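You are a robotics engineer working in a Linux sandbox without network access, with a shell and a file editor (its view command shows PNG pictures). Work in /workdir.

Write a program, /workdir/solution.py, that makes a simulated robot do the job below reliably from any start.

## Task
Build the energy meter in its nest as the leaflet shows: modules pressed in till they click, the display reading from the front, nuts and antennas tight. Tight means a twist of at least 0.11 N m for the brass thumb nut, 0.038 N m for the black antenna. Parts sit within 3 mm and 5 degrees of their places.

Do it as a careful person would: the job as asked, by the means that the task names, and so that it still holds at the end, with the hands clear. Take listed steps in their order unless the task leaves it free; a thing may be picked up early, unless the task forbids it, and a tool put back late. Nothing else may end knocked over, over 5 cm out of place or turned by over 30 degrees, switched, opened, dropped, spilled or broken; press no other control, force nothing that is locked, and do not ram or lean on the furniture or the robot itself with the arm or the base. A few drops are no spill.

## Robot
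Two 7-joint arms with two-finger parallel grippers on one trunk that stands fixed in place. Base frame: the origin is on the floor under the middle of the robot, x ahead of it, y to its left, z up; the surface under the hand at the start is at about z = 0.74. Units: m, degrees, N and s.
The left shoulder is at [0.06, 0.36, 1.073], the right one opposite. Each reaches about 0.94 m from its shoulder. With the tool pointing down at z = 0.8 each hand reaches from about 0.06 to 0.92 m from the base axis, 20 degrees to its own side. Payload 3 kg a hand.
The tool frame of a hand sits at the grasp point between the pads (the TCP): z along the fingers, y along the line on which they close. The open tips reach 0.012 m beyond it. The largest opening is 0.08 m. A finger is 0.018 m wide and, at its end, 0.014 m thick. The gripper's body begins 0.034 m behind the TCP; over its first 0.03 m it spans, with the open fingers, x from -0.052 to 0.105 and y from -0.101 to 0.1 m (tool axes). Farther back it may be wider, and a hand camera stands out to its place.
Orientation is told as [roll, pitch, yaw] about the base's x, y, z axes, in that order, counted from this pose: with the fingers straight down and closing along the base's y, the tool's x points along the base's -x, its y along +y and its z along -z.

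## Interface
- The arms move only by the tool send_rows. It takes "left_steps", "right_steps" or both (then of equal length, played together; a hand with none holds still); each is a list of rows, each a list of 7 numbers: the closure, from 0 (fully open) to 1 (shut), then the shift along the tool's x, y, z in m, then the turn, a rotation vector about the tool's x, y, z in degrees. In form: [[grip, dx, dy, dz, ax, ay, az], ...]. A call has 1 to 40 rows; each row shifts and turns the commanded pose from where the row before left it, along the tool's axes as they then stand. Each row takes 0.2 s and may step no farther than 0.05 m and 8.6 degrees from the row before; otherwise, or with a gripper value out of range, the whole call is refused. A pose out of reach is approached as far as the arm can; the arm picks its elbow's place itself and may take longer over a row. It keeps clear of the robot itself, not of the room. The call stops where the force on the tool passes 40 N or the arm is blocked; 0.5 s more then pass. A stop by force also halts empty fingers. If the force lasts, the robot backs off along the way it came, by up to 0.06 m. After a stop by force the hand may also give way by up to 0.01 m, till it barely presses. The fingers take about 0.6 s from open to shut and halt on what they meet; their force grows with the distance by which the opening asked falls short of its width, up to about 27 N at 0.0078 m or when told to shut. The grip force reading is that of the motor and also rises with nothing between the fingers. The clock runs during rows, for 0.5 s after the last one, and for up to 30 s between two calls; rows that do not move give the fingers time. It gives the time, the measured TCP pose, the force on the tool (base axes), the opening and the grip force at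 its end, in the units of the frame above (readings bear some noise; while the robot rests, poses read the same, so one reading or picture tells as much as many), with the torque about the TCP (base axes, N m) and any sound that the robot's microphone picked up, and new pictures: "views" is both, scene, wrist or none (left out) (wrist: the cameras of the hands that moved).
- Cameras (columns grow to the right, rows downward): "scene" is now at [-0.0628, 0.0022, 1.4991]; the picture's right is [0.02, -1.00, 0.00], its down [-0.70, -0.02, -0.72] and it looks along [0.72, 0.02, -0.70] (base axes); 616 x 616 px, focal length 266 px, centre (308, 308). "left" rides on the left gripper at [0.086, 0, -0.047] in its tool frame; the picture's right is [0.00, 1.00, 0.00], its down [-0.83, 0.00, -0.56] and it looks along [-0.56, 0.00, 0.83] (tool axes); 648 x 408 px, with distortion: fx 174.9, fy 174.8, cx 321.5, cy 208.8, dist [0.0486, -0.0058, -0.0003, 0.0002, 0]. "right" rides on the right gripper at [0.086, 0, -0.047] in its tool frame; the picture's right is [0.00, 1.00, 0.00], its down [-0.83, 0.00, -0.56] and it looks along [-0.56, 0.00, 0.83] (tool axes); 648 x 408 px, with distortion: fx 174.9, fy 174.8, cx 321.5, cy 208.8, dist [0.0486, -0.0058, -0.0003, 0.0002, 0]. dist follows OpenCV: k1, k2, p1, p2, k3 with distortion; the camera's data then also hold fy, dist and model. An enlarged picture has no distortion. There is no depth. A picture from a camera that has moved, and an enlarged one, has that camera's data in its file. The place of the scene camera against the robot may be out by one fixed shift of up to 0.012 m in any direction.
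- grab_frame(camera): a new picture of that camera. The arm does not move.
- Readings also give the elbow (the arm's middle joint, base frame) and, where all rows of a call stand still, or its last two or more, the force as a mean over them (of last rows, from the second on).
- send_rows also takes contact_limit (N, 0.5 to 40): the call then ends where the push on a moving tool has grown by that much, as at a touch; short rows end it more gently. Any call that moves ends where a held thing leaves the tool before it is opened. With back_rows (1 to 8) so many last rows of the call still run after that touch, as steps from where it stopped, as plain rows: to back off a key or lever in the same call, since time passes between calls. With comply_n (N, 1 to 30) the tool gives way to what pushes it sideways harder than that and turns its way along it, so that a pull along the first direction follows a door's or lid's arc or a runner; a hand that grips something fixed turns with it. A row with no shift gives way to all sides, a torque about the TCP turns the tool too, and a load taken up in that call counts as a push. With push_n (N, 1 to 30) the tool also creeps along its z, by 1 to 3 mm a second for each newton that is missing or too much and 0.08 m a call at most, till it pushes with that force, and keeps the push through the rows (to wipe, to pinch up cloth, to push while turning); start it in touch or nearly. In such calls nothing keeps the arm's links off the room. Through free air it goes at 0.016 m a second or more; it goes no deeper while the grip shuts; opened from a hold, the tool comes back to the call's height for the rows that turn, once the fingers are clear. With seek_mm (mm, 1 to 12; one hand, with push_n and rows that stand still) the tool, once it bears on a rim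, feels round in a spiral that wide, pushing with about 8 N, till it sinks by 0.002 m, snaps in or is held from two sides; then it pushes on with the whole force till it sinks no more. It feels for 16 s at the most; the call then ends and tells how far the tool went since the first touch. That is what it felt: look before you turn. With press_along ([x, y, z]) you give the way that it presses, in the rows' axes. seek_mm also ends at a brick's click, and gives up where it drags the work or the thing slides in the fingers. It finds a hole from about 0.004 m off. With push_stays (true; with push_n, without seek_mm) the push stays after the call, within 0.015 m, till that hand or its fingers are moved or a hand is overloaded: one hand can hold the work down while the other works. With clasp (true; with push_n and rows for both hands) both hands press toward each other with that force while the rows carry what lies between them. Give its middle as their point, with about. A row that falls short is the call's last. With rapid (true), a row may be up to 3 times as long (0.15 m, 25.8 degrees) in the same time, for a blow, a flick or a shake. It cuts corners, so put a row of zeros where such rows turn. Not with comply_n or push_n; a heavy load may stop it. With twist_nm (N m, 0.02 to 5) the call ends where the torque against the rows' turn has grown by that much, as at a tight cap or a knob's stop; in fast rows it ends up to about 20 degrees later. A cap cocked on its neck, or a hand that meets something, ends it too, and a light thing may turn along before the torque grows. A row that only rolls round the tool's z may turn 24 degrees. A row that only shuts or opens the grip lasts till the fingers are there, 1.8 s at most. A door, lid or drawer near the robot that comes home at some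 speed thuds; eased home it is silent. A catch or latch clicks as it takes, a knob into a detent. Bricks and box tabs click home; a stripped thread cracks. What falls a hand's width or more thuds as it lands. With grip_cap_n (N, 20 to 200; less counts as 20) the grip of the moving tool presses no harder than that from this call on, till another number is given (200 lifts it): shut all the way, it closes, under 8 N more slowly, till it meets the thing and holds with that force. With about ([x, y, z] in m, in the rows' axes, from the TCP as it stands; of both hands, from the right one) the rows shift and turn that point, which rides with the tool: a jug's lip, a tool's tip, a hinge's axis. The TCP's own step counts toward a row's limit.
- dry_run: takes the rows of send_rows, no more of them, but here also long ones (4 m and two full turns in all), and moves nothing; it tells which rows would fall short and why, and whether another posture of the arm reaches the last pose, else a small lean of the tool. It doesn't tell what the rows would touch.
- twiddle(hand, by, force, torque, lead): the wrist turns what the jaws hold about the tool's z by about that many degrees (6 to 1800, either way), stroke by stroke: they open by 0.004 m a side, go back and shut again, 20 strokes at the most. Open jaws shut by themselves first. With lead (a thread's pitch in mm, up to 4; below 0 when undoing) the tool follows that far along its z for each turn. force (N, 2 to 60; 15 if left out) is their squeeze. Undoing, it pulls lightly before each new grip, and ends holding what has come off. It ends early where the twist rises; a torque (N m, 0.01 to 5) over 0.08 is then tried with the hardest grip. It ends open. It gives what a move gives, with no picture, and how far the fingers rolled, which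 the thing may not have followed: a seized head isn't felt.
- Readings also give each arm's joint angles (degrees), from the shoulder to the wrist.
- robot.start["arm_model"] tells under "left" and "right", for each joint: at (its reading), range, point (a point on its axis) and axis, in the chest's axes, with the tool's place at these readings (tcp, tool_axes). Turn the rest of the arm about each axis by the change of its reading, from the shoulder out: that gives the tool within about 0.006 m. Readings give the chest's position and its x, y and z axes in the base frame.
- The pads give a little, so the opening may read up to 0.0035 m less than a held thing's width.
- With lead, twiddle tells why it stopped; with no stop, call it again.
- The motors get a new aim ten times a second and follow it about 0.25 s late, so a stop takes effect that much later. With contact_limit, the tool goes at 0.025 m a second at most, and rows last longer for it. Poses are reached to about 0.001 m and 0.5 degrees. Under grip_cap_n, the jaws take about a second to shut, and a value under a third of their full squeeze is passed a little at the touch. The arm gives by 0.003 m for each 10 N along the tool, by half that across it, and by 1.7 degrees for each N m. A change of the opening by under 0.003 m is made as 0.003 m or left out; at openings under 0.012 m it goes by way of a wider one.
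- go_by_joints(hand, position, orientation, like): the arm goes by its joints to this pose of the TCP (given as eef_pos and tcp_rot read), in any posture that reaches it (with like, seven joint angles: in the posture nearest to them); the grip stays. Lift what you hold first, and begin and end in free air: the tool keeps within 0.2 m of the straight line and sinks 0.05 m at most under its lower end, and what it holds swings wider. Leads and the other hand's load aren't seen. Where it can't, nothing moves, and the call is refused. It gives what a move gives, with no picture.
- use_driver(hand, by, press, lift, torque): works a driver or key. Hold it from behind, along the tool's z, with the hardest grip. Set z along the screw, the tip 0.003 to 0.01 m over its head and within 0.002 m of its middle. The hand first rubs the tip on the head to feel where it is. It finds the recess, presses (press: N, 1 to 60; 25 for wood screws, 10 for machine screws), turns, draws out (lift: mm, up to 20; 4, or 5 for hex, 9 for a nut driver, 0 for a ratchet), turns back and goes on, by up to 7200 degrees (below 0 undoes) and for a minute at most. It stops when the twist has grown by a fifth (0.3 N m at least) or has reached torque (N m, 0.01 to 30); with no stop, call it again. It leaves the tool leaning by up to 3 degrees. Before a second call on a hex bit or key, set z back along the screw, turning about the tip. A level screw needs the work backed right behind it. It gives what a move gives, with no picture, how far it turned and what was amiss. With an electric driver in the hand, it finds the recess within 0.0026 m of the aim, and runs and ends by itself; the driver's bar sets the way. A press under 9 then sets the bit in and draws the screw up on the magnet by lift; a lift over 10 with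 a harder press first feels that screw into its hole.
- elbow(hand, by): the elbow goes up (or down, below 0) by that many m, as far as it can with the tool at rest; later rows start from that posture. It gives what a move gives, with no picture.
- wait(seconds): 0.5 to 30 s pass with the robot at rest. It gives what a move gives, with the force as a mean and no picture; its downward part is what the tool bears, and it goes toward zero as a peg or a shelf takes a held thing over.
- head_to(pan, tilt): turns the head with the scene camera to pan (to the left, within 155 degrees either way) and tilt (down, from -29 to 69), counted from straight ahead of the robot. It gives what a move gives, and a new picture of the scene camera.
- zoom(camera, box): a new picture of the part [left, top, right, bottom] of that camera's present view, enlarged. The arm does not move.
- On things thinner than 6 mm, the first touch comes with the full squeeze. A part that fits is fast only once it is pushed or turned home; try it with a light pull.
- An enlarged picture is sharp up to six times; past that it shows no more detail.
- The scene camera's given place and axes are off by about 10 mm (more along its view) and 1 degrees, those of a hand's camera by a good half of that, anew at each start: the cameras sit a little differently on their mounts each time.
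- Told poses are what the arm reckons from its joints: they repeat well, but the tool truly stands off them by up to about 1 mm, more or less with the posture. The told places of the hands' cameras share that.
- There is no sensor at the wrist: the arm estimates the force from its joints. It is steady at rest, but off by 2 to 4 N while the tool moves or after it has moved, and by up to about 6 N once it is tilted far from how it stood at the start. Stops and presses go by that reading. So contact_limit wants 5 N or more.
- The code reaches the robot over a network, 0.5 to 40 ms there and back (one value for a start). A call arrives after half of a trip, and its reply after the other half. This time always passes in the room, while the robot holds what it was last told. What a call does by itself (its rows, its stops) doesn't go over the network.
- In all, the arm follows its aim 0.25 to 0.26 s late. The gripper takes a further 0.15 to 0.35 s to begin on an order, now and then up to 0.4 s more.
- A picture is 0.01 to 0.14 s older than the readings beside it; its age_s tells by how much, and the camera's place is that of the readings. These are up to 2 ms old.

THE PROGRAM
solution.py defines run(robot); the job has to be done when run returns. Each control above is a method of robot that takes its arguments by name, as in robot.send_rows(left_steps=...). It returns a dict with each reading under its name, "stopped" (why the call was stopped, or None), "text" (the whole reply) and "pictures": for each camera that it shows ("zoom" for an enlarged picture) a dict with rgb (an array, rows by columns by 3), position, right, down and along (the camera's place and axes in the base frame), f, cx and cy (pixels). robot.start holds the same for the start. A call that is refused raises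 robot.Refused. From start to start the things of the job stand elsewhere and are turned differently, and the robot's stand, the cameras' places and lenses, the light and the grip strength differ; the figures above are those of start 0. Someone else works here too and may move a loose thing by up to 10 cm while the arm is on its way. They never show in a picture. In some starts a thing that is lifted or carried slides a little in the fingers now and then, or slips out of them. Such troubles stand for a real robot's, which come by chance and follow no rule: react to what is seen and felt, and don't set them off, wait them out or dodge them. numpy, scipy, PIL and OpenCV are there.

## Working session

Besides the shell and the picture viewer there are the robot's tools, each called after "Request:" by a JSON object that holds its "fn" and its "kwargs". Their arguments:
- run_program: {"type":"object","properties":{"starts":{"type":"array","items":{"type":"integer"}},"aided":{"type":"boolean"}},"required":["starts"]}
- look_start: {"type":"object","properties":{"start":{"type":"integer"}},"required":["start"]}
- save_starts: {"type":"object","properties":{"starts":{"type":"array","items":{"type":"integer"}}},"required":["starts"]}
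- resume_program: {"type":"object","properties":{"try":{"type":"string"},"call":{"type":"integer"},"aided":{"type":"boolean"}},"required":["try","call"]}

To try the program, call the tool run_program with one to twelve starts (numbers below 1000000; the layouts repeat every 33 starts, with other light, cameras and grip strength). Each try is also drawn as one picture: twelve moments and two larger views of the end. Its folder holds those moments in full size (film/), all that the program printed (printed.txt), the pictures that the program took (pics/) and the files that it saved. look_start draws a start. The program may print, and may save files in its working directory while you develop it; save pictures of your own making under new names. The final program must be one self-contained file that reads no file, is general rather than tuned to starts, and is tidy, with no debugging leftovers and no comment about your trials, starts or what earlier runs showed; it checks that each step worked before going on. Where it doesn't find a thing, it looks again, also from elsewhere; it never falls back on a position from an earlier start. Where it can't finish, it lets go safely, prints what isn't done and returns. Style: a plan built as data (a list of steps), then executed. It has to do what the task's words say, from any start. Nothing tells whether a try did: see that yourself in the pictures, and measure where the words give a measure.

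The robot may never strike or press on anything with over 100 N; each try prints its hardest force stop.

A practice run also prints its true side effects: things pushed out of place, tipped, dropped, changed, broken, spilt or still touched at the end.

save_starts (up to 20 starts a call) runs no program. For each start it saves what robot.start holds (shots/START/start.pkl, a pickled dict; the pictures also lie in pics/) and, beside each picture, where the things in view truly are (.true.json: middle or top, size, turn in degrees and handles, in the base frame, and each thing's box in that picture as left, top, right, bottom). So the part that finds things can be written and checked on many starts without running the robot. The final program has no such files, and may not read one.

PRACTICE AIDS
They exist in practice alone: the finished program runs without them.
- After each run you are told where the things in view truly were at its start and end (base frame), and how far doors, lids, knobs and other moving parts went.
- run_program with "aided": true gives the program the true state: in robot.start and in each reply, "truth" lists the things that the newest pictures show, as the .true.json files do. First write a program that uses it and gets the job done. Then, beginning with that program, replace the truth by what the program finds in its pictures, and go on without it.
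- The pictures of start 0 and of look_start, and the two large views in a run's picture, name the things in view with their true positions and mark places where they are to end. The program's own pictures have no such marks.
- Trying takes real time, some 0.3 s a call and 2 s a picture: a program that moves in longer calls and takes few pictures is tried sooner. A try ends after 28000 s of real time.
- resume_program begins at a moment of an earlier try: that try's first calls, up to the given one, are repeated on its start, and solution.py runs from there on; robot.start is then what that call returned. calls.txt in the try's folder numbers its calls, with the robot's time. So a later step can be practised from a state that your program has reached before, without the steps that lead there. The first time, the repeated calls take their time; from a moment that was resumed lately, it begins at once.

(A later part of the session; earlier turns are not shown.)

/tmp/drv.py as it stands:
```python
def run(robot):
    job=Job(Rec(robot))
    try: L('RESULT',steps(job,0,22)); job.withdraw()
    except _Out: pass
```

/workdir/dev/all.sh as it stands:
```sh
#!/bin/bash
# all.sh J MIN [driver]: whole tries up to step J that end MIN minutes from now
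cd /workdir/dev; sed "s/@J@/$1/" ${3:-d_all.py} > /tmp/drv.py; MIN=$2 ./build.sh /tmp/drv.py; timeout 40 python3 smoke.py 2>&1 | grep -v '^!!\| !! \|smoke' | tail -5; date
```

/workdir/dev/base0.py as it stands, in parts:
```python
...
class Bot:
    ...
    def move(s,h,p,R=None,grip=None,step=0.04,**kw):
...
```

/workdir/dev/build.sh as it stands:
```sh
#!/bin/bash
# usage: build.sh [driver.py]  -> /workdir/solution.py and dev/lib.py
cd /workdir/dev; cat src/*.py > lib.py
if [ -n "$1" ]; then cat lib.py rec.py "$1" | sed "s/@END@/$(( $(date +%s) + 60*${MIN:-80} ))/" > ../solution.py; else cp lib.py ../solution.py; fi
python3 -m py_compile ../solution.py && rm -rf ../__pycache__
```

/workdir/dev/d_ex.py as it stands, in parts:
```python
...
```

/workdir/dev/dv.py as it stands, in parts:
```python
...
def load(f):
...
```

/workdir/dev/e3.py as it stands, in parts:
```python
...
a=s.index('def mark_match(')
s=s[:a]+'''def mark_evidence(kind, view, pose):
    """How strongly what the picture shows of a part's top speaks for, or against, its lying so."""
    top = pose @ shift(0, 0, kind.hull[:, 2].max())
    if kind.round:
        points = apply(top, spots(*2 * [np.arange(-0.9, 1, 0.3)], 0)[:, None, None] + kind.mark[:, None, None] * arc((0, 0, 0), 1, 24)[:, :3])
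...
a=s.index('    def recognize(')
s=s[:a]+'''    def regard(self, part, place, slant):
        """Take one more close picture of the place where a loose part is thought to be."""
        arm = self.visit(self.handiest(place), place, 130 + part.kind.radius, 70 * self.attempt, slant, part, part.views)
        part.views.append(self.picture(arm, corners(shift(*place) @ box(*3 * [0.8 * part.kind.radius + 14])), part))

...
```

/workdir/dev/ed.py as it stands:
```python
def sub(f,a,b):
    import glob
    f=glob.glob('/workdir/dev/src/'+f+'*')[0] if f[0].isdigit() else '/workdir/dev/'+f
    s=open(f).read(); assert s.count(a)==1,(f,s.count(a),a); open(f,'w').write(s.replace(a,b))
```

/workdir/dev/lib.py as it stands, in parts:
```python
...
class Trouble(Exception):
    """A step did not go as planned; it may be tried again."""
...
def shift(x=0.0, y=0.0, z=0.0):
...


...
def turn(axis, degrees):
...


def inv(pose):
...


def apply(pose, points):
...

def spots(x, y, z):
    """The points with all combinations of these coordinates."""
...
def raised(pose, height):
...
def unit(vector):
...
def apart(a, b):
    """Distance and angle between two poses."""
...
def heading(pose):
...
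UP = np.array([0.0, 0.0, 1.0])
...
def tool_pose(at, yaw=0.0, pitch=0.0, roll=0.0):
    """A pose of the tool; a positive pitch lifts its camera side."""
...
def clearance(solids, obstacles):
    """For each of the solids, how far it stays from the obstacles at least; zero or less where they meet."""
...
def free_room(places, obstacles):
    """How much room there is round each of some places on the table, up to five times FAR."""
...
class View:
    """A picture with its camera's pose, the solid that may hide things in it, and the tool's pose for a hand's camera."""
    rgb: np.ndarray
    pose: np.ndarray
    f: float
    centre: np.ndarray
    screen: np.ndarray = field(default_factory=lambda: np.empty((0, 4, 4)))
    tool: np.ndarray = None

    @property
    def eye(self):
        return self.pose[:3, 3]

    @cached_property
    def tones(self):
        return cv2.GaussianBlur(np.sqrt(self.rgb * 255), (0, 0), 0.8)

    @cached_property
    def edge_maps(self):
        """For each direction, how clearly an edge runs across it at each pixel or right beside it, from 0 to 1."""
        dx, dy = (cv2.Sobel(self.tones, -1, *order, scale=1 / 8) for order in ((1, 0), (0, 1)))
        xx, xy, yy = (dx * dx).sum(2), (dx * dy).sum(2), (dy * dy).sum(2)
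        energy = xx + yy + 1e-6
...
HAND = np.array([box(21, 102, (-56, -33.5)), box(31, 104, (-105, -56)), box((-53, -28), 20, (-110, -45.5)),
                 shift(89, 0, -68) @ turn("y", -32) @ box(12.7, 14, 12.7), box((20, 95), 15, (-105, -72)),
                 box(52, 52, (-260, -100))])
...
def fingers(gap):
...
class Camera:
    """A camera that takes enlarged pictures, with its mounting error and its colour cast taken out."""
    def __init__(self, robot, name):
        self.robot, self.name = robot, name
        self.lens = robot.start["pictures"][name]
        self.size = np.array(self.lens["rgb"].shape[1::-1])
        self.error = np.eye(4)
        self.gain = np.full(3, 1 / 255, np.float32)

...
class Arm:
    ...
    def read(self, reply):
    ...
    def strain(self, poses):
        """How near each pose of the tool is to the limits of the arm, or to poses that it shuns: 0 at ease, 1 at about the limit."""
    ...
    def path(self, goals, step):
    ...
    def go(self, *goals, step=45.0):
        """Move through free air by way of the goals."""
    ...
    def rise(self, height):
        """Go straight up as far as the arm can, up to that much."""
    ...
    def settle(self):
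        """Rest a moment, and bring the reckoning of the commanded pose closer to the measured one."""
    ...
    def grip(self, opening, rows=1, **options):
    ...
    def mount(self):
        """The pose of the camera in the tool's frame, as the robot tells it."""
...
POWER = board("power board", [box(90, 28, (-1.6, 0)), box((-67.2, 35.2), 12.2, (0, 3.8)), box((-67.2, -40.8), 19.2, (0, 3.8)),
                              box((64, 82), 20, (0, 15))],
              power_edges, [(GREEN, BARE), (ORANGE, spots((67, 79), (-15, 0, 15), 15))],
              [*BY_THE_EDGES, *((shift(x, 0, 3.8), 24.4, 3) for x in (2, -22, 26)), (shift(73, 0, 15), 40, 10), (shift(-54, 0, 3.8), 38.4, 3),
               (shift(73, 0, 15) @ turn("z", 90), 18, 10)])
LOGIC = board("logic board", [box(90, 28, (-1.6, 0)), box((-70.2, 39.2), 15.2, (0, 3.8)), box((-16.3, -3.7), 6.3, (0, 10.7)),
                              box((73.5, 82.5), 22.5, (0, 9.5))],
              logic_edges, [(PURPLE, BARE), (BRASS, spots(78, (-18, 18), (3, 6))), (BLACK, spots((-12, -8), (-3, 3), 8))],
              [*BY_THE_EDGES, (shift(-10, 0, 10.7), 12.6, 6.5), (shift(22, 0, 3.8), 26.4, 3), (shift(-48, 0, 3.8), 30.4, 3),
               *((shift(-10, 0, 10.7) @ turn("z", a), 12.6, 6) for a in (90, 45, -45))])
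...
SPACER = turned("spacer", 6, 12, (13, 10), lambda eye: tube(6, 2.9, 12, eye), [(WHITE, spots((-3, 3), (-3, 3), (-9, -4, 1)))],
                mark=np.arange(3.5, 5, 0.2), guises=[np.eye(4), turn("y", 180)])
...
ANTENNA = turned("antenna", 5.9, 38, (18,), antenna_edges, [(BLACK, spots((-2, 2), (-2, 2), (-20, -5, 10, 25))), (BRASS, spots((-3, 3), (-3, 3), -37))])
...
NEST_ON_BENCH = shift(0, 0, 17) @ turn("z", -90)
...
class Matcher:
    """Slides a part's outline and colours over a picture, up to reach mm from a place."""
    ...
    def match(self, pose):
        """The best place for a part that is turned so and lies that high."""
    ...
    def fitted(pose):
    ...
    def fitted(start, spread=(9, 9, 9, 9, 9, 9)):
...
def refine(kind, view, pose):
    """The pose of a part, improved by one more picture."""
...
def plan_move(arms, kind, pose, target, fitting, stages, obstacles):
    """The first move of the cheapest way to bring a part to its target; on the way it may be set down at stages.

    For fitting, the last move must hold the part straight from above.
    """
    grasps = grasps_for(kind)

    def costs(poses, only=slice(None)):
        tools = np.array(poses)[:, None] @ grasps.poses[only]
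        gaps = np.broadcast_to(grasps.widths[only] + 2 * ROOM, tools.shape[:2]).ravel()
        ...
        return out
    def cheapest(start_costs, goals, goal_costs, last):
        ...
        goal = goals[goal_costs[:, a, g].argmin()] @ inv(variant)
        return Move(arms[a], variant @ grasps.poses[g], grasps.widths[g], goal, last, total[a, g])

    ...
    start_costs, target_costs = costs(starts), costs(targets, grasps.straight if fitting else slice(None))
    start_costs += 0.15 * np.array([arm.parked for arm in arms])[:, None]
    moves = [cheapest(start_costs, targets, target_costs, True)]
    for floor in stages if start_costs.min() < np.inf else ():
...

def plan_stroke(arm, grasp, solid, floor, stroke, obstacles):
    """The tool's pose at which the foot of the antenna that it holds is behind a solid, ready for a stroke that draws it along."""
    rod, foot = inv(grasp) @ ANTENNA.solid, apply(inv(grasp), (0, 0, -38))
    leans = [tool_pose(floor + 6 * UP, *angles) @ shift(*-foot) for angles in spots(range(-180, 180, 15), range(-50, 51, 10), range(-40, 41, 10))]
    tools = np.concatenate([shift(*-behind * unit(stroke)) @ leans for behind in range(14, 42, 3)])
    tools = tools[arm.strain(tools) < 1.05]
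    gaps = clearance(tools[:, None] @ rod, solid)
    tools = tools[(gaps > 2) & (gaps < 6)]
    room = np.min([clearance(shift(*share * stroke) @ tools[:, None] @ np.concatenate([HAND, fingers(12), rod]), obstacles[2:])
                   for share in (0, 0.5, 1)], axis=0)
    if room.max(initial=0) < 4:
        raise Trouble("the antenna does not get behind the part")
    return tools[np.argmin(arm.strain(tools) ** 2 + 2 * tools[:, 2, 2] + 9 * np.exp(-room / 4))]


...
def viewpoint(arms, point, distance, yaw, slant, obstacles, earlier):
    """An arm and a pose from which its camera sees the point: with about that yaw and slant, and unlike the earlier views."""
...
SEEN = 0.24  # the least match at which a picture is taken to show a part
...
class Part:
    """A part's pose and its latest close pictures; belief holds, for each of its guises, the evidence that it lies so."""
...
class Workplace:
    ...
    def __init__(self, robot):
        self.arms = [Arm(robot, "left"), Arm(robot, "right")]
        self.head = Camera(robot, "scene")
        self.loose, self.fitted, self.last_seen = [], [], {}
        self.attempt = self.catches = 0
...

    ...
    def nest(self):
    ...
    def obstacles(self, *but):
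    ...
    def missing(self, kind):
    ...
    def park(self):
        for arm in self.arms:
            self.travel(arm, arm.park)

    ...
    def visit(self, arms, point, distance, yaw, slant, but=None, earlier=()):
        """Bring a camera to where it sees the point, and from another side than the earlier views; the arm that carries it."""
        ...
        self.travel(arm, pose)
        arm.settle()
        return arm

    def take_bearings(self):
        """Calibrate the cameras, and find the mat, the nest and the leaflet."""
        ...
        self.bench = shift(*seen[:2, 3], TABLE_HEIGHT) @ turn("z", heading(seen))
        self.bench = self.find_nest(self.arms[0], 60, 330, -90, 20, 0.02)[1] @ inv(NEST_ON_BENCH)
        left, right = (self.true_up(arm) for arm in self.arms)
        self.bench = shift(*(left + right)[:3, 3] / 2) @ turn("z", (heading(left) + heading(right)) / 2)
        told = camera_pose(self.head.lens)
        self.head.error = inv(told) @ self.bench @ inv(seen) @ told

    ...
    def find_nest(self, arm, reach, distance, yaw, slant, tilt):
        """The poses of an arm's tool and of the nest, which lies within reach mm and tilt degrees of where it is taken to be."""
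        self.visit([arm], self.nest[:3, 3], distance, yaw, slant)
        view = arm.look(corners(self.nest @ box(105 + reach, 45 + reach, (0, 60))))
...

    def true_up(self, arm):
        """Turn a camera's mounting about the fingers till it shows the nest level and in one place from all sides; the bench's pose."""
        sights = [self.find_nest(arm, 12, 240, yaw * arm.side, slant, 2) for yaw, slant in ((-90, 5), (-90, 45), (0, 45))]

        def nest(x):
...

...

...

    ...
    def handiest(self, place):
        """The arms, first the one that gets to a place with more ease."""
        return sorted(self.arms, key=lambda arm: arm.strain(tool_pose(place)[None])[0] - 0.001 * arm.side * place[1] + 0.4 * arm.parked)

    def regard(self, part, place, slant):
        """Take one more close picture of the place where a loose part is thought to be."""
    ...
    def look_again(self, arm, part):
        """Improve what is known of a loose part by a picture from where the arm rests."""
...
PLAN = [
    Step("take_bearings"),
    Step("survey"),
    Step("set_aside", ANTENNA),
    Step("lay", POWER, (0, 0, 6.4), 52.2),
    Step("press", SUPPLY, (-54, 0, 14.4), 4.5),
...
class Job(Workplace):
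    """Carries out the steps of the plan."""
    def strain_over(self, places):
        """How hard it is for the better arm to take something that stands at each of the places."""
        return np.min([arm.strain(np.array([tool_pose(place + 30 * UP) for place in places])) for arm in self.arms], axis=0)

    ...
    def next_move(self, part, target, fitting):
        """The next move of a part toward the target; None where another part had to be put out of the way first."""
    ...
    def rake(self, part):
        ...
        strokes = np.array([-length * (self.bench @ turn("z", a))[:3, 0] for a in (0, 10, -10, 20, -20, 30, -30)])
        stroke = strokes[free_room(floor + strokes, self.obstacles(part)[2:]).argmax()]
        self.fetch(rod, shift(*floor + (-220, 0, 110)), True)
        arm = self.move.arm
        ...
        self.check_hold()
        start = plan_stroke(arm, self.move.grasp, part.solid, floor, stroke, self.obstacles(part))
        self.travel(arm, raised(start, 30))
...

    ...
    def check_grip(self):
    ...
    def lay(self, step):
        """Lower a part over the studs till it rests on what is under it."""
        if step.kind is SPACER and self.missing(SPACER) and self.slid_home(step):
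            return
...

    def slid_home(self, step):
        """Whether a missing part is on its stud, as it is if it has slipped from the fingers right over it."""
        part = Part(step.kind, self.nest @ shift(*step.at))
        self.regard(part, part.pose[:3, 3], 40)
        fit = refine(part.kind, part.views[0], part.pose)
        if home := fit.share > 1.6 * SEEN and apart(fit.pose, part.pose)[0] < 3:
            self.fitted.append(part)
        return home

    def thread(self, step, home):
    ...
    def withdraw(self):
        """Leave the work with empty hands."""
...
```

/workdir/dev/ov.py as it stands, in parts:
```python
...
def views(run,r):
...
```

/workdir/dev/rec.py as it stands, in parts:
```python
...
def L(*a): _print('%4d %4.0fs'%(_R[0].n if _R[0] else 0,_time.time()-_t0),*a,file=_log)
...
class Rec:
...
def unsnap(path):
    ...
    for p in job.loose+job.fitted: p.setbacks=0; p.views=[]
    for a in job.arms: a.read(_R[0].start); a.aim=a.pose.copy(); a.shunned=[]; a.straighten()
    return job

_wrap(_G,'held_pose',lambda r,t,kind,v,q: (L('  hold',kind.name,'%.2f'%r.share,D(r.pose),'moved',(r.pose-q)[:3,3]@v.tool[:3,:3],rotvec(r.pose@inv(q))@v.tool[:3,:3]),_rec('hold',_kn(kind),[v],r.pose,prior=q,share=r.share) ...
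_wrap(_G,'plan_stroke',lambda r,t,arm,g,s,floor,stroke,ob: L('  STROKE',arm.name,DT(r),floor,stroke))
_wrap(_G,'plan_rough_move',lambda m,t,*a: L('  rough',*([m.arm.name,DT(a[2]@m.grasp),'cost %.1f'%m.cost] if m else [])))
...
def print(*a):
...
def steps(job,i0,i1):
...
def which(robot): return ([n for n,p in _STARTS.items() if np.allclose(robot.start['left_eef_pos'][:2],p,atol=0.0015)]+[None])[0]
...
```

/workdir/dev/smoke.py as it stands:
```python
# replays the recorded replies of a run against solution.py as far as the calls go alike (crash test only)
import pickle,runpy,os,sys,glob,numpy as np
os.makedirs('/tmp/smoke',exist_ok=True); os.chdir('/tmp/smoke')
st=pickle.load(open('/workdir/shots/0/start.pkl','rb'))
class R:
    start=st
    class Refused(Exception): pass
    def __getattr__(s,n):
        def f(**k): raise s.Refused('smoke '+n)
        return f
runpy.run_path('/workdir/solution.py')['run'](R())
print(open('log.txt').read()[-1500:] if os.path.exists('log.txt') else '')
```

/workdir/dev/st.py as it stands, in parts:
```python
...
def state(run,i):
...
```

View /tmp/m.png

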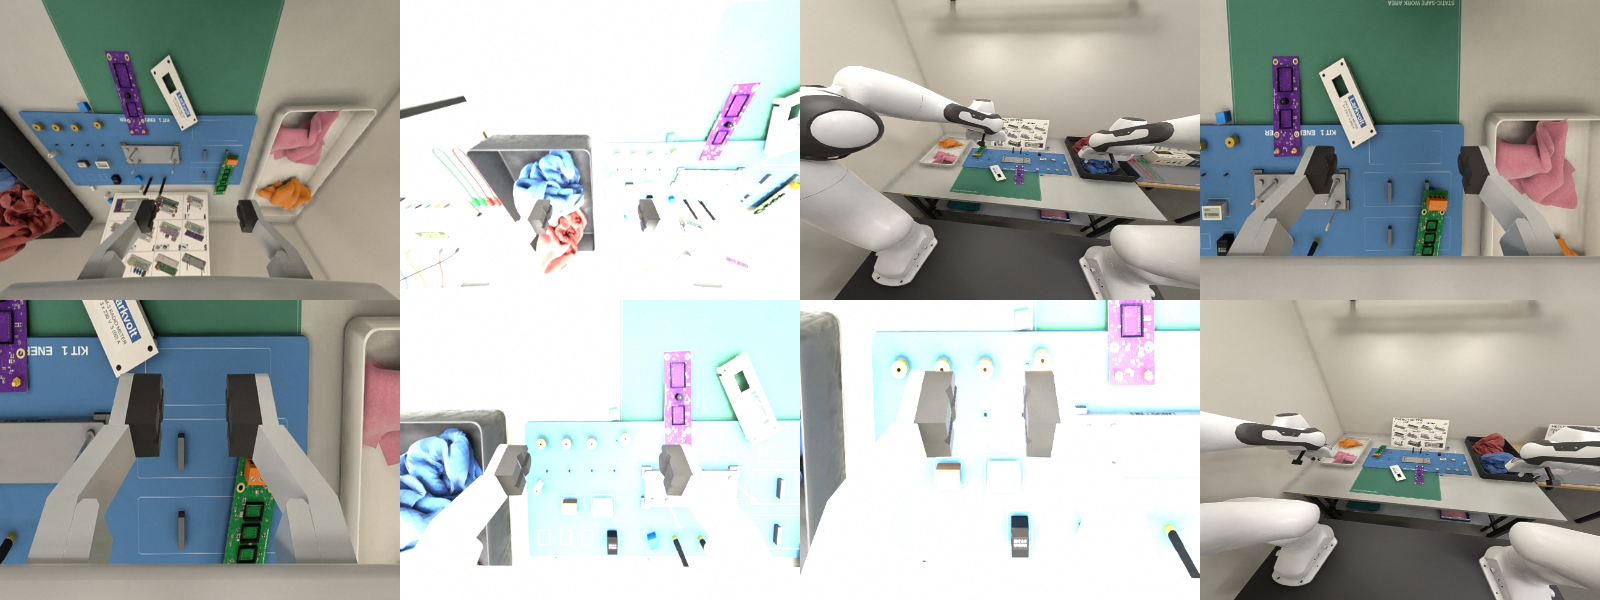

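```bash
cd /workdir/dev; cat t_ex.py; cat > t_ex2.py <<'E'
import pickle,glob,numpy as np
out=[]
for f in glob.glob('/workdir/shots/*/start.pkl'):
    s=pickle.load(open(f,'rb'))
    for c in ('left','right','scene'):
        r=s['pictures'][c]['rgb']; out.append((float((r.max(-1)>250).mean()),float(np.median(r)),c,f.split('/')[-2]))
import cv2
for d in glob.glob('/workdir/runs/025_*'):
    for c in ('left','right','scene'):
        r=cv2.imread(d+f'/pics/000_{c}.png'); out.append((float((r.max(-1)>250).mean()),float(np.median(r)),c,d[-7:]))
out.sort(reverse=True)
for o in out[:12]: print(o)
out.sort(key=lambda o:o[1])
for o in out[:8]: print(o)
E
python3 t_ex2.py
```

```text
import glob,cv2,numpy as np,os,sys
rows=[]
for d in sorted(glob.glob('/workdir/shots/*'),key=lambda d:int(d.split('/')[-1]))+sorted(glob.glob('/workdir/runs/025_*')):
    s=d.split('/')[-1]; out=s.ljust(12)
    for c in ('scene','left','right'):
        im=cv2.imread(f'{d}/pics/000_{c}.png')
        out+=' | %3d %4.0f%% %3d'%(im.mean(),100*(im.min(2)>=250).mean(),np.median(im))
    print(out)
(0.896003540305011, 255.0, 'right', 'start31')
(0.22338031286894924, 201.0, 'scene', '1252')
(0.11194183251813122, 180.0, 'scene', '1005')
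(0.09771771362866134, 182.0, 'left', 'start22')
(0.09566590065778377, 178.0, 'scene', '998')
(0.09158901163771294, 166.0, 'scene', '4')
(0.07444604908078933, 184.0, 'scene', '1120')
(0.07295707539214033, 185.0, 'scene', '17')
(0.06920237230694747, 162.0, 'right', '1008')
(0.04869602799797605, 158.0, 'scene', 'start25')
(0.048312303316388285, 176.0, 'left', '4')
(0.0476339812784618, 155.0, 'scene', '1019')
(0.0, 97.0, 'left', '1186')
(0.0, 103.0, 'left', '1002')
(0.0, 105.0, 'left', '995')
(0.0, 106.0, 'right', '993')
(0.0, 107.0, 'left', '18')
(0.0001633918030021926, 109.0, 'scene', '993')
(0.0, 110.0, 'right', 'start27')
(0.0, 110.0, 'right', '1021')
```

```bash
cd /workdir/dev; cp -r src src_028; cat > /tmp/e.py <<'E'
import sys; sys.path.insert(0,'/workdir/dev')
from ed import sub
sub('30','''        self.size = np.array(self.lens["rgb"].shape[1::-1])
''','''        self.size = np.array(self.lens["rgb"].shape[1::-1])
        self.dazzled = bool(np.median(self.lens["rgb"].max(-1)) > 250)
''')
sub('30','''    @property
    def parked(self):''','''    @property
    def blind(self):
        return self.camera.dazzled

    @property
    def parked(self):''')
sub('60','''    For fitting, the last move must hold the part straight from above.
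''','''    For fitting, the last move must hold the part straight from above, by an arm whose camera works.
''')
sub('60','''grasps.widths[g], goal, last, total[a, g])''','''grasps.widths[g], goal, last, total[a, g], arms[a].blind)''')
sub('60','''    start_costs += 0.15 * np.array([arm.parked for arm in arms])[:, None]
''','''    start_costs += np.array([0.15 * arm.parked + 1.5 * arm.blind for arm in arms])[:, None]
    target_costs[:, [fitting and arm.blind for arm in arms]] = np.inf
''')
sub('60','''def plan_stroke(arm, grasp, solid, floor, stroke, obstacles):
    """The tool's pose at which the foot of the antenna that it holds is behind a solid, ready for a stroke that draws it along."""
    rod, foot = inv(grasp) @ ANTENNA.solid, apply(inv(grasp), (0, 0, -38))
    leans = [tool_pose(floor + 6 * UP, *angles) @ shift(*-foot) for angles in spots(range(-180, 180, 15), range(-50, 51, 10), range(-40, 41, 10))]
    tools = np.concatenate([shift(*-behind * unit(stroke)) @ leans for behind in range(14, 42, 3)])
    tools = tools[arm.strain(tools) < 1.05]
    gaps = clearance(tools[:, None] @ rod, solid)
    tools = tools[(gaps > 2) & (gaps < 6)]
    room = np.min([clearance(shift(*share * stroke) @ tools[:, None] @ np.concatenate([HAND, fingers(12), rod]), obstacles[2:])
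                   for share in (0, 0.5, 1)], axis=0)
    if room.max(initial=0) < 4:
        raise Trouble("the antenna does not get behind the part")
    return tools[np.argmin(arm.strain(tools) ** 2 + 2 * tools[:, 2, 2] + 9 * np.exp(-room / 4))]
''','''def plan_stroke(arm, grasp, solid, floor, strokes, obstacles):
    """The first of the strokes by which the foot of the held antenna can draw a solid along, and the tool's pose at its start."""
    rod, foot = inv(grasp) @ ANTENNA.solid, apply(inv(grasp), (0, 0, -38))
    leans = [tool_pose(floor + 6 * UP, *angles) @ shift(*-foot) for angles in spots(range(-180, 180, 15), range(-50, 51, 10), range(-40, 41, 10))]
    for least, stroke in itertools.product((4, 1.5), strokes):
        tools = np.concatenate([shift(*-behind * unit(stroke)) @ leans for behind in range(14, 42, 3)])
        tools = tools[arm.strain(tools) < 1.05]
        gaps = clearance(tools[:, None] @ rod, solid)
        tools = tools[(gaps > 2) & (gaps < 6)]
        room = np.min([clearance(shift(*share * stroke) @ tools[:, None] @ np.concatenate([HAND, fingers(12), rod]), obstacles[2:])
                       for share in (0, 0.5, 1)], axis=0)
        if room.max(initial=0) > least:
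            return stroke, tools[np.argmin(arm.strain(tools) ** 2 + 2 * tools[:, 2, 2] + 9 * np.exp(-room / 4))]
    raise Trouble("the antenna does not get behind the part")
''')
sub('70','''        self.head = Camera(robot, "scene")
''','''        self.sighted = [arm for arm in self.arms if not arm.blind]
        self.head = Camera(robot, "scene")
''')
sub('70','''        for arm in self.arms:
            arm.go(tool_pose((520, arm.side * 200, 1000), 0, 30))''','''        for arm in self.sighted:
            arm.go(tool_pose((520, arm.side * 200, 1000), 0, 30))''')
sub('70','''        self.bench = self.find_nest(self.arms[0], 60, 330, -90, 20, 0.02)[1] @ inv(NEST_ON_BENCH)
        left, right = (self.true_up(arm) for arm in self.arms)
        self.bench = shift(*(left + right)[:3, 3] / 2) @ turn("z", (heading(left) + heading(right)) / 2)
''','''        self.bench = self.find_nest(self.sighted[0], 60, 330, -90, 20, 0.02)[1] @ inv(NEST_ON_BENCH)
        mean = np.mean([self.true_up(arm) for arm in self.sighted], axis=0)
        self.bench = shift(*mean[:3, 3]) @ turn("z", heading(mean))
''')
sub('70','''        self.visit([arm], self.nest[:3, 3], distance, yaw, slant)''','''        self.visit([arm], self.nest[:3, 3], distance, yaw * arm.side, slant)''')
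sub('70','''self.find_nest(arm, 12, 240, yaw * arm.side, slant, 2)''','''self.find_nest(arm, 12, 240, yaw, slant, 2)''')
sub('70','''        """The arms, first the one that gets to a place with more ease."""
        return sorted(self.arms, key''','''        """The arms whose cameras work, first the one that gets to a place with more ease."""
        return sorted(self.sighted, key''')
sub('80','''for place in places])) for arm in self.arms], axis=0)''','''for place in places])) for arm in self.sighted], axis=0)''')
sub('80','''        stroke = strokes[free_room(floor + strokes, self.obstacles(part)[2:]).argmax()]
''','''        strokes = strokes[np.argsort(-free_room(floor + strokes, self.obstacles(part)[2:]), kind="stable")]
''')
sub('80','''        start = plan_stroke(arm, self.move.grasp, part.solid, floor, stroke, self.obstacles(part))''','''        stroke, start = plan_stroke(arm, self.move.grasp, part.solid, floor, strokes, self.obstacles(part))''')
sub('80','''        arm.settle()
        self.look_again(arm, part)
        return np.all''','''        arm.settle()
        if not arm.blind:
            self.look_again(arm, part)
        return np.all''')
E
python3 /tmp/e.py; sed -i "s/lambda r,t,arm,g,s,floor,stroke,ob: L('  STROKE',arm.name,DT(r),floor,stroke)/lambda r,t,arm,g,s,floor,stroke,ob: L('  STROKE',arm.name,DT(r[1]),floor,r[0])/" rec.py; cat st.py; ./build.sh d_ex.py
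```

```text
"""load a snapped job offline: from st import *; job=state('020_start6',3)"""
import pickle,lib,numpy as np
from lib import *
np.set_printoptions(precision=2,suppress=True,linewidth=200)
KINDS={k:v for k,v in vars(lib).items() if isinstance(v,Kind)}; KINDS['PLATED']=MARKED[TRANSFORMER]
class U(pickle.Unpickler):
    def persistent_load(s,i): return None if i=='robot' else KINDS[i]
    def find_class(s,m,n): return getattr(lib,n) if n in ('Job','Arm','Camera','Part','Move') else super().find_class(m,n)
def state(run,i):
    job=U(open(f'/workdir/runs/{run}/state_{i}.pkl','rb')).load()[1]
    for a in job.arms: a.shunned=[]
    if job.leaflet[2,2]<.95: job.leaflet=job.leaflet@turn('y',-27)
    for p in job.loose: p.setbacks=0; p.views=[]
    return job
def D(T): return f'{T[:3,3].round(1)} y{heading(T):.1f} t{angle(T[:3,2],UP):.1f}'
def DT(T): return f'{T[:3,3].round(1)} {tool_angles(T).round(1)}'
def why(job,tool,width,but=None):
    ob=job.obstacles(but)
    for name,sol in (('fingers',fingers(width+2*ROOM)),('hand',HAND)):
        c=[clearance((tool@sol)[None],o[None])[0] for o in ob]; i=int(np.argmin(c))
        print('   ',name,'%.1f'%c[i],'ob',i,ob[i][:3,3].round(0),np.linalg.norm(ob[i][:3,:3],axis=0).round(1),end='')
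    print('  strain',[round(float(a.strain(tool[None])[0]),2) for a in job.arms])
```

```bash
cd /workdir/dev; cat > /tmp/e.py <<'E'
import sys; sys.path.insert(0,'/workdir/dev')
from ed import sub
sub('30','''        self.dazzled = bool(np.median(self.lens["rgb"].max(-1)) > 250)
''','')
sub('30','''    @property
    def blind(self):
        return self.camera.dazzled

''','')
sub('30','''        self.camera = Camera(robot, name)
''','''        self.camera = Camera(robot, name)
        self.blind = bool(np.median(self.camera.lens["rgb"].max(-1)) > 250)
''')
sub('30','''    """One arm: its motions, its gripper and its camera."""''','''    """One arm: its motions, its gripper and its camera. It counts as blind if that camera's picture is washed out."""''')
E
python3 /tmp/e.py; sed -i "s/    for a in job.arms: a.shunned=\[\]/    job.sighted=job.arms\n    for a in job.arms: a.shunned=[]; a.blind=False/" st.py
python3 - <<'E'
s=open('/workdir/dev/rec.py').read()
s=s.replace("    for a in job.arms: a.read(_R[0].start);","    for a in job.arms: a.blind=getattr(a,'blind',False)\n    job.sighted=[a for a in job.arms if not a.blind]\n    for a in job.arms: a.read(_R[0].start);")
open('/workdir/dev/rec.py','w').write(s)
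E
./build.sh d_ex.py
cat > t_blind.py <<'E'
import sys,time
from st import *
cv2.setNumThreads(1)
side=int(sys.argv[1])
for run in sys.argv[2:]:
    job=state(run,3); job.attempt=0
    job.arms[side].blind=True; job.sighted=[job.arms[1-side]]
    out=[]; t=time.time()
    class Did(Exception): pass
    def aside(p): raise Did('aside')
    def rake(p): raise Did('rake')
    job.put_aside=aside; job.rake=rake
    for step in PLAN[3:]:
        ps=[p for p in job.loose if p.kind is step.kind]
        if not ps: out.append('none'); continue
        part=min(ps,key=lambda p:np.linalg.norm(p.pose[:3,3]-job.nest[:3,3])); target=job.nest@shift(*step.at); s=''
        try:
            for _ in range(5):
                arm,pose=viewpoint(job.sighted,part.pose[:3,3],130+part.kind.radius,0,28,job.obstacles(part),[])
                d=np.linalg.norm((pose@arm.mount())[:3,3]-part.pose[:3,3])
                m=job.next_move(part,target,True); s+=m.arm.name[0]+('(%d)'%d if d>230 else ''); part.pose=m.goal
                if m.last: break
            else: s+='LOOP'
        except (Did,Trouble) as e: s+='!'+str(e)[:12]
        out.append(s); part.pose=target; job.loose.remove(part); job.fitted.append(part)
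    print(run,job.bench[:2,3].round(),' '.join(out),'%.0fs'%(time.time()-t),flush=True)
E
(./p t_blind.py 1 025_start2{0,1,2,3,4,5} > /tmp/b1.txt 2>&1 &); ./p t_blind.py 0 025_start2{0,1,2,3,4,5}; sleep 20; cat /tmp/b1.txt
```

```text
025_start20 [645.  40.] !no hand gets r rrrr rrr !rake !aside r r r !no hand gets r rrr r r r r r r rr 43s
025_start21 [695.  41.] lr rr rrr rrrr rr lrrrrLOOP lrr r rr lr r r r rrrrrLOOP r r r l(328)r !no hand's ca 157s
025_start22 [645.  39.] lr r rr rrr rrr rrr r r r lr r rrrrrLOOP r r r r r r rr 43s
025_start23 [695. -10.] !no hand gets r rrr lrr !aside r r r rr lr r rrr r r r r r l(411)r r 28s
025_start24 [695.  40.] rr rr rrr rrr !rake rrrrrLOOP rr rr rr lr r r r rrrrrLOOP r r r !no hand's ca r 114s
Still running in the background as job /tmp/bash_jobs.1000/061aa21f64e7 (pid 11465).
```

```bash
cat /tmp/b1.txt; cat /tmp/bash_jobs.1000/061aa21f64e7/stdout | tail -2
```

```text
025_start20 [645.  40.] !no hand gets ll rll rll !rake !aside l l ll !no hand gets ll lllllLOOP ll l l l rl rl l 76s
025_start21 [695.  41.] l ll rll r(284)ll rl ll lll l rl l ll rl ll l l ll ll l l 35s
025_start22 [645.  39.] l ll ll rlll rll lll l ll rl l ll lll l l l l rl l l 62s
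025_start23 [695. -10.] !no hand gets rl rll lll !aside ll rl rl r(282)l l rl rllllLOOP l l ll ll rl l r(412)l 58s
025_start24 [695.  40.] ll rl rll r(284)ll !rake ll r(282)l rl rl l ll rl l l l ll ll l r(329)l 39s
025_start25 [645. 140.] l ll !aside rll ll l l !rake l !no hand gets l llll l l l l l l l 52s
025_start23 [695. -10.] !no hand gets r rrr lrr !aside r r r rr lr r rrr r r r r r l(411)r r 28s
025_start24 [695.  40.] rr rr rrr rrr !rake rrrrrLOOP rr rr rr lr r r r rrrrrLOOP r r r !no hand's ca r 114s
```

```bash
cd /workdir/dev; kill -- -$(cat /tmp/bash_jobs.1000/061aa21f64e7/pid) 2>/dev/null; cat > /tmp/e.py <<'E'
import sys; sys.path.insert(0,'/workdir/dev')
from ed import sub
sub('60','''    start_costs += np.array([0.15 * arm.parked + 1.5 * arm.blind for arm in arms])[:, None]
''','''    start_costs += 0.15 * np.array([arm.parked for arm in arms])[:, None]
''')
sub('60','''    cost += (2 + 8 * (strain - 1)) * (strain > 1) + (2 - 3 * room) * (room < 0)
''','''    cost += (2 + 8 * (strain - 1)) * (strain > 1) + (2 - 3 * room) * (room < 0) + 0.6 * np.array([[arm.blind] for arm in arms])
''')
E
python3 /tmp/e.py; ./build.sh d_ex.py; (timeout 200 ./p t_blind.py 1 025_start23 > /tmp/b1.txt 2>&1 &) ; timeout 200 ./p t_blind.py 1 025_start20; sleep 5; cat /tmp/b1.txt
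```

```text
025_start20 [645.  40.] !no hand gets ll rll rll !rake !aside l l ll !no hand gets ll lll ll l l l rl rl l 53s
025_start23 [695. -10.] !no hand gets rl rll lll !aside ll rl rl r(282)l l rl rll l l ll ll rl l r(412)l 40s
```

```bash
cd /workdir/dev; cat > /tmp/e.py <<'E'
import sys; sys.path.insert(0,'/workdir/dev')
from ed import sub
sub('80','''        if step.kind is SPACER and self.missing(SPACER) and self.slid_home(step):''','''        if self.missing(step.kind) and self.slid_home(step):''')
sub('80','''        """Whether a missing part is on its stud, as it is if it has slipped from the fingers right over it."""
        part = Part(step.kind, self.nest @ shift(*step.at))
        self.regard(part, part.pose[:3, 3], 40)
        fit = refine(part.kind, part.views[0], part.pose)
        if home := fit.share > 1.6 * SEEN and apart(fit.pose, part.pose)[0] < 3:
            self.fitted.append(part)
        return home
''','''        """Whether a missing part has slipped from the fingers into its place; a board that lies on the studs is noted as loose."""
        kind, place = step.kind, self.nest @ shift(*step.at)
        part, perched = Part(kind, place), raised(place, step.entry)
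        self.regard(part, place[:3, 3], 40)
        fit = refine(kind, part.views[0], place)
        if fit.share > 1.6 * SEEN and apart(fit.pose, place)[0] < 3:
            self.fitted.append(part)
        elif kind.flat:
            fit = refine(kind, part.views[0], Matcher(kind, part.views[0], perched[:3, 3], 24).match(perched).pose)
            part.pose = fit.pose
            self.loose += [part] * (fit.share > 1.6 * SEEN)
        return part in self.fitted
''')
E
python3 /tmp/e.py
cat > d_exp2.py <<'E'
_DROPS={0:{3:0,4:0,5:0,8:0,9:4,12:6,13:0},2:{3:6,10:0,14:0,15:6,16:0,17:4},4:{6:3,11:0,12:0,15:0,18:0,20:0}}
_align=Job.align; _todo={}
def _dalign(job,step,base):
    home=_align(job,step,base); i=[k for k,s in enumerate(PLAN) if s is step][0]
    if i in _todo:
        arm=job.move.arm; off=_todo.pop(i)
        arm.go(shift(off,0,3 if step.kind is POWER or step.kind is LOGIC else 12)@arm.aim); L('  FORCED DROP',step,off)
        arm.grip(min(arm.gap+20,80),rows=4); arm.rise(12); arm.grip(0,rows=4)
        job.check_grip()
    return home
Job.align=_dalign
def run(robot):
    job=Job(Rec(robot)); _todo.update(_DROPS.get(which(robot),{}))
    try: L('RESULT',steps(job,0,@J@)); job.withdraw()
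    except _Out: pass
E
./all.sh 22 140 d_exp2.py
```

```text
^^
  14    0s RESULT False

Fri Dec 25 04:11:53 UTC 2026
```

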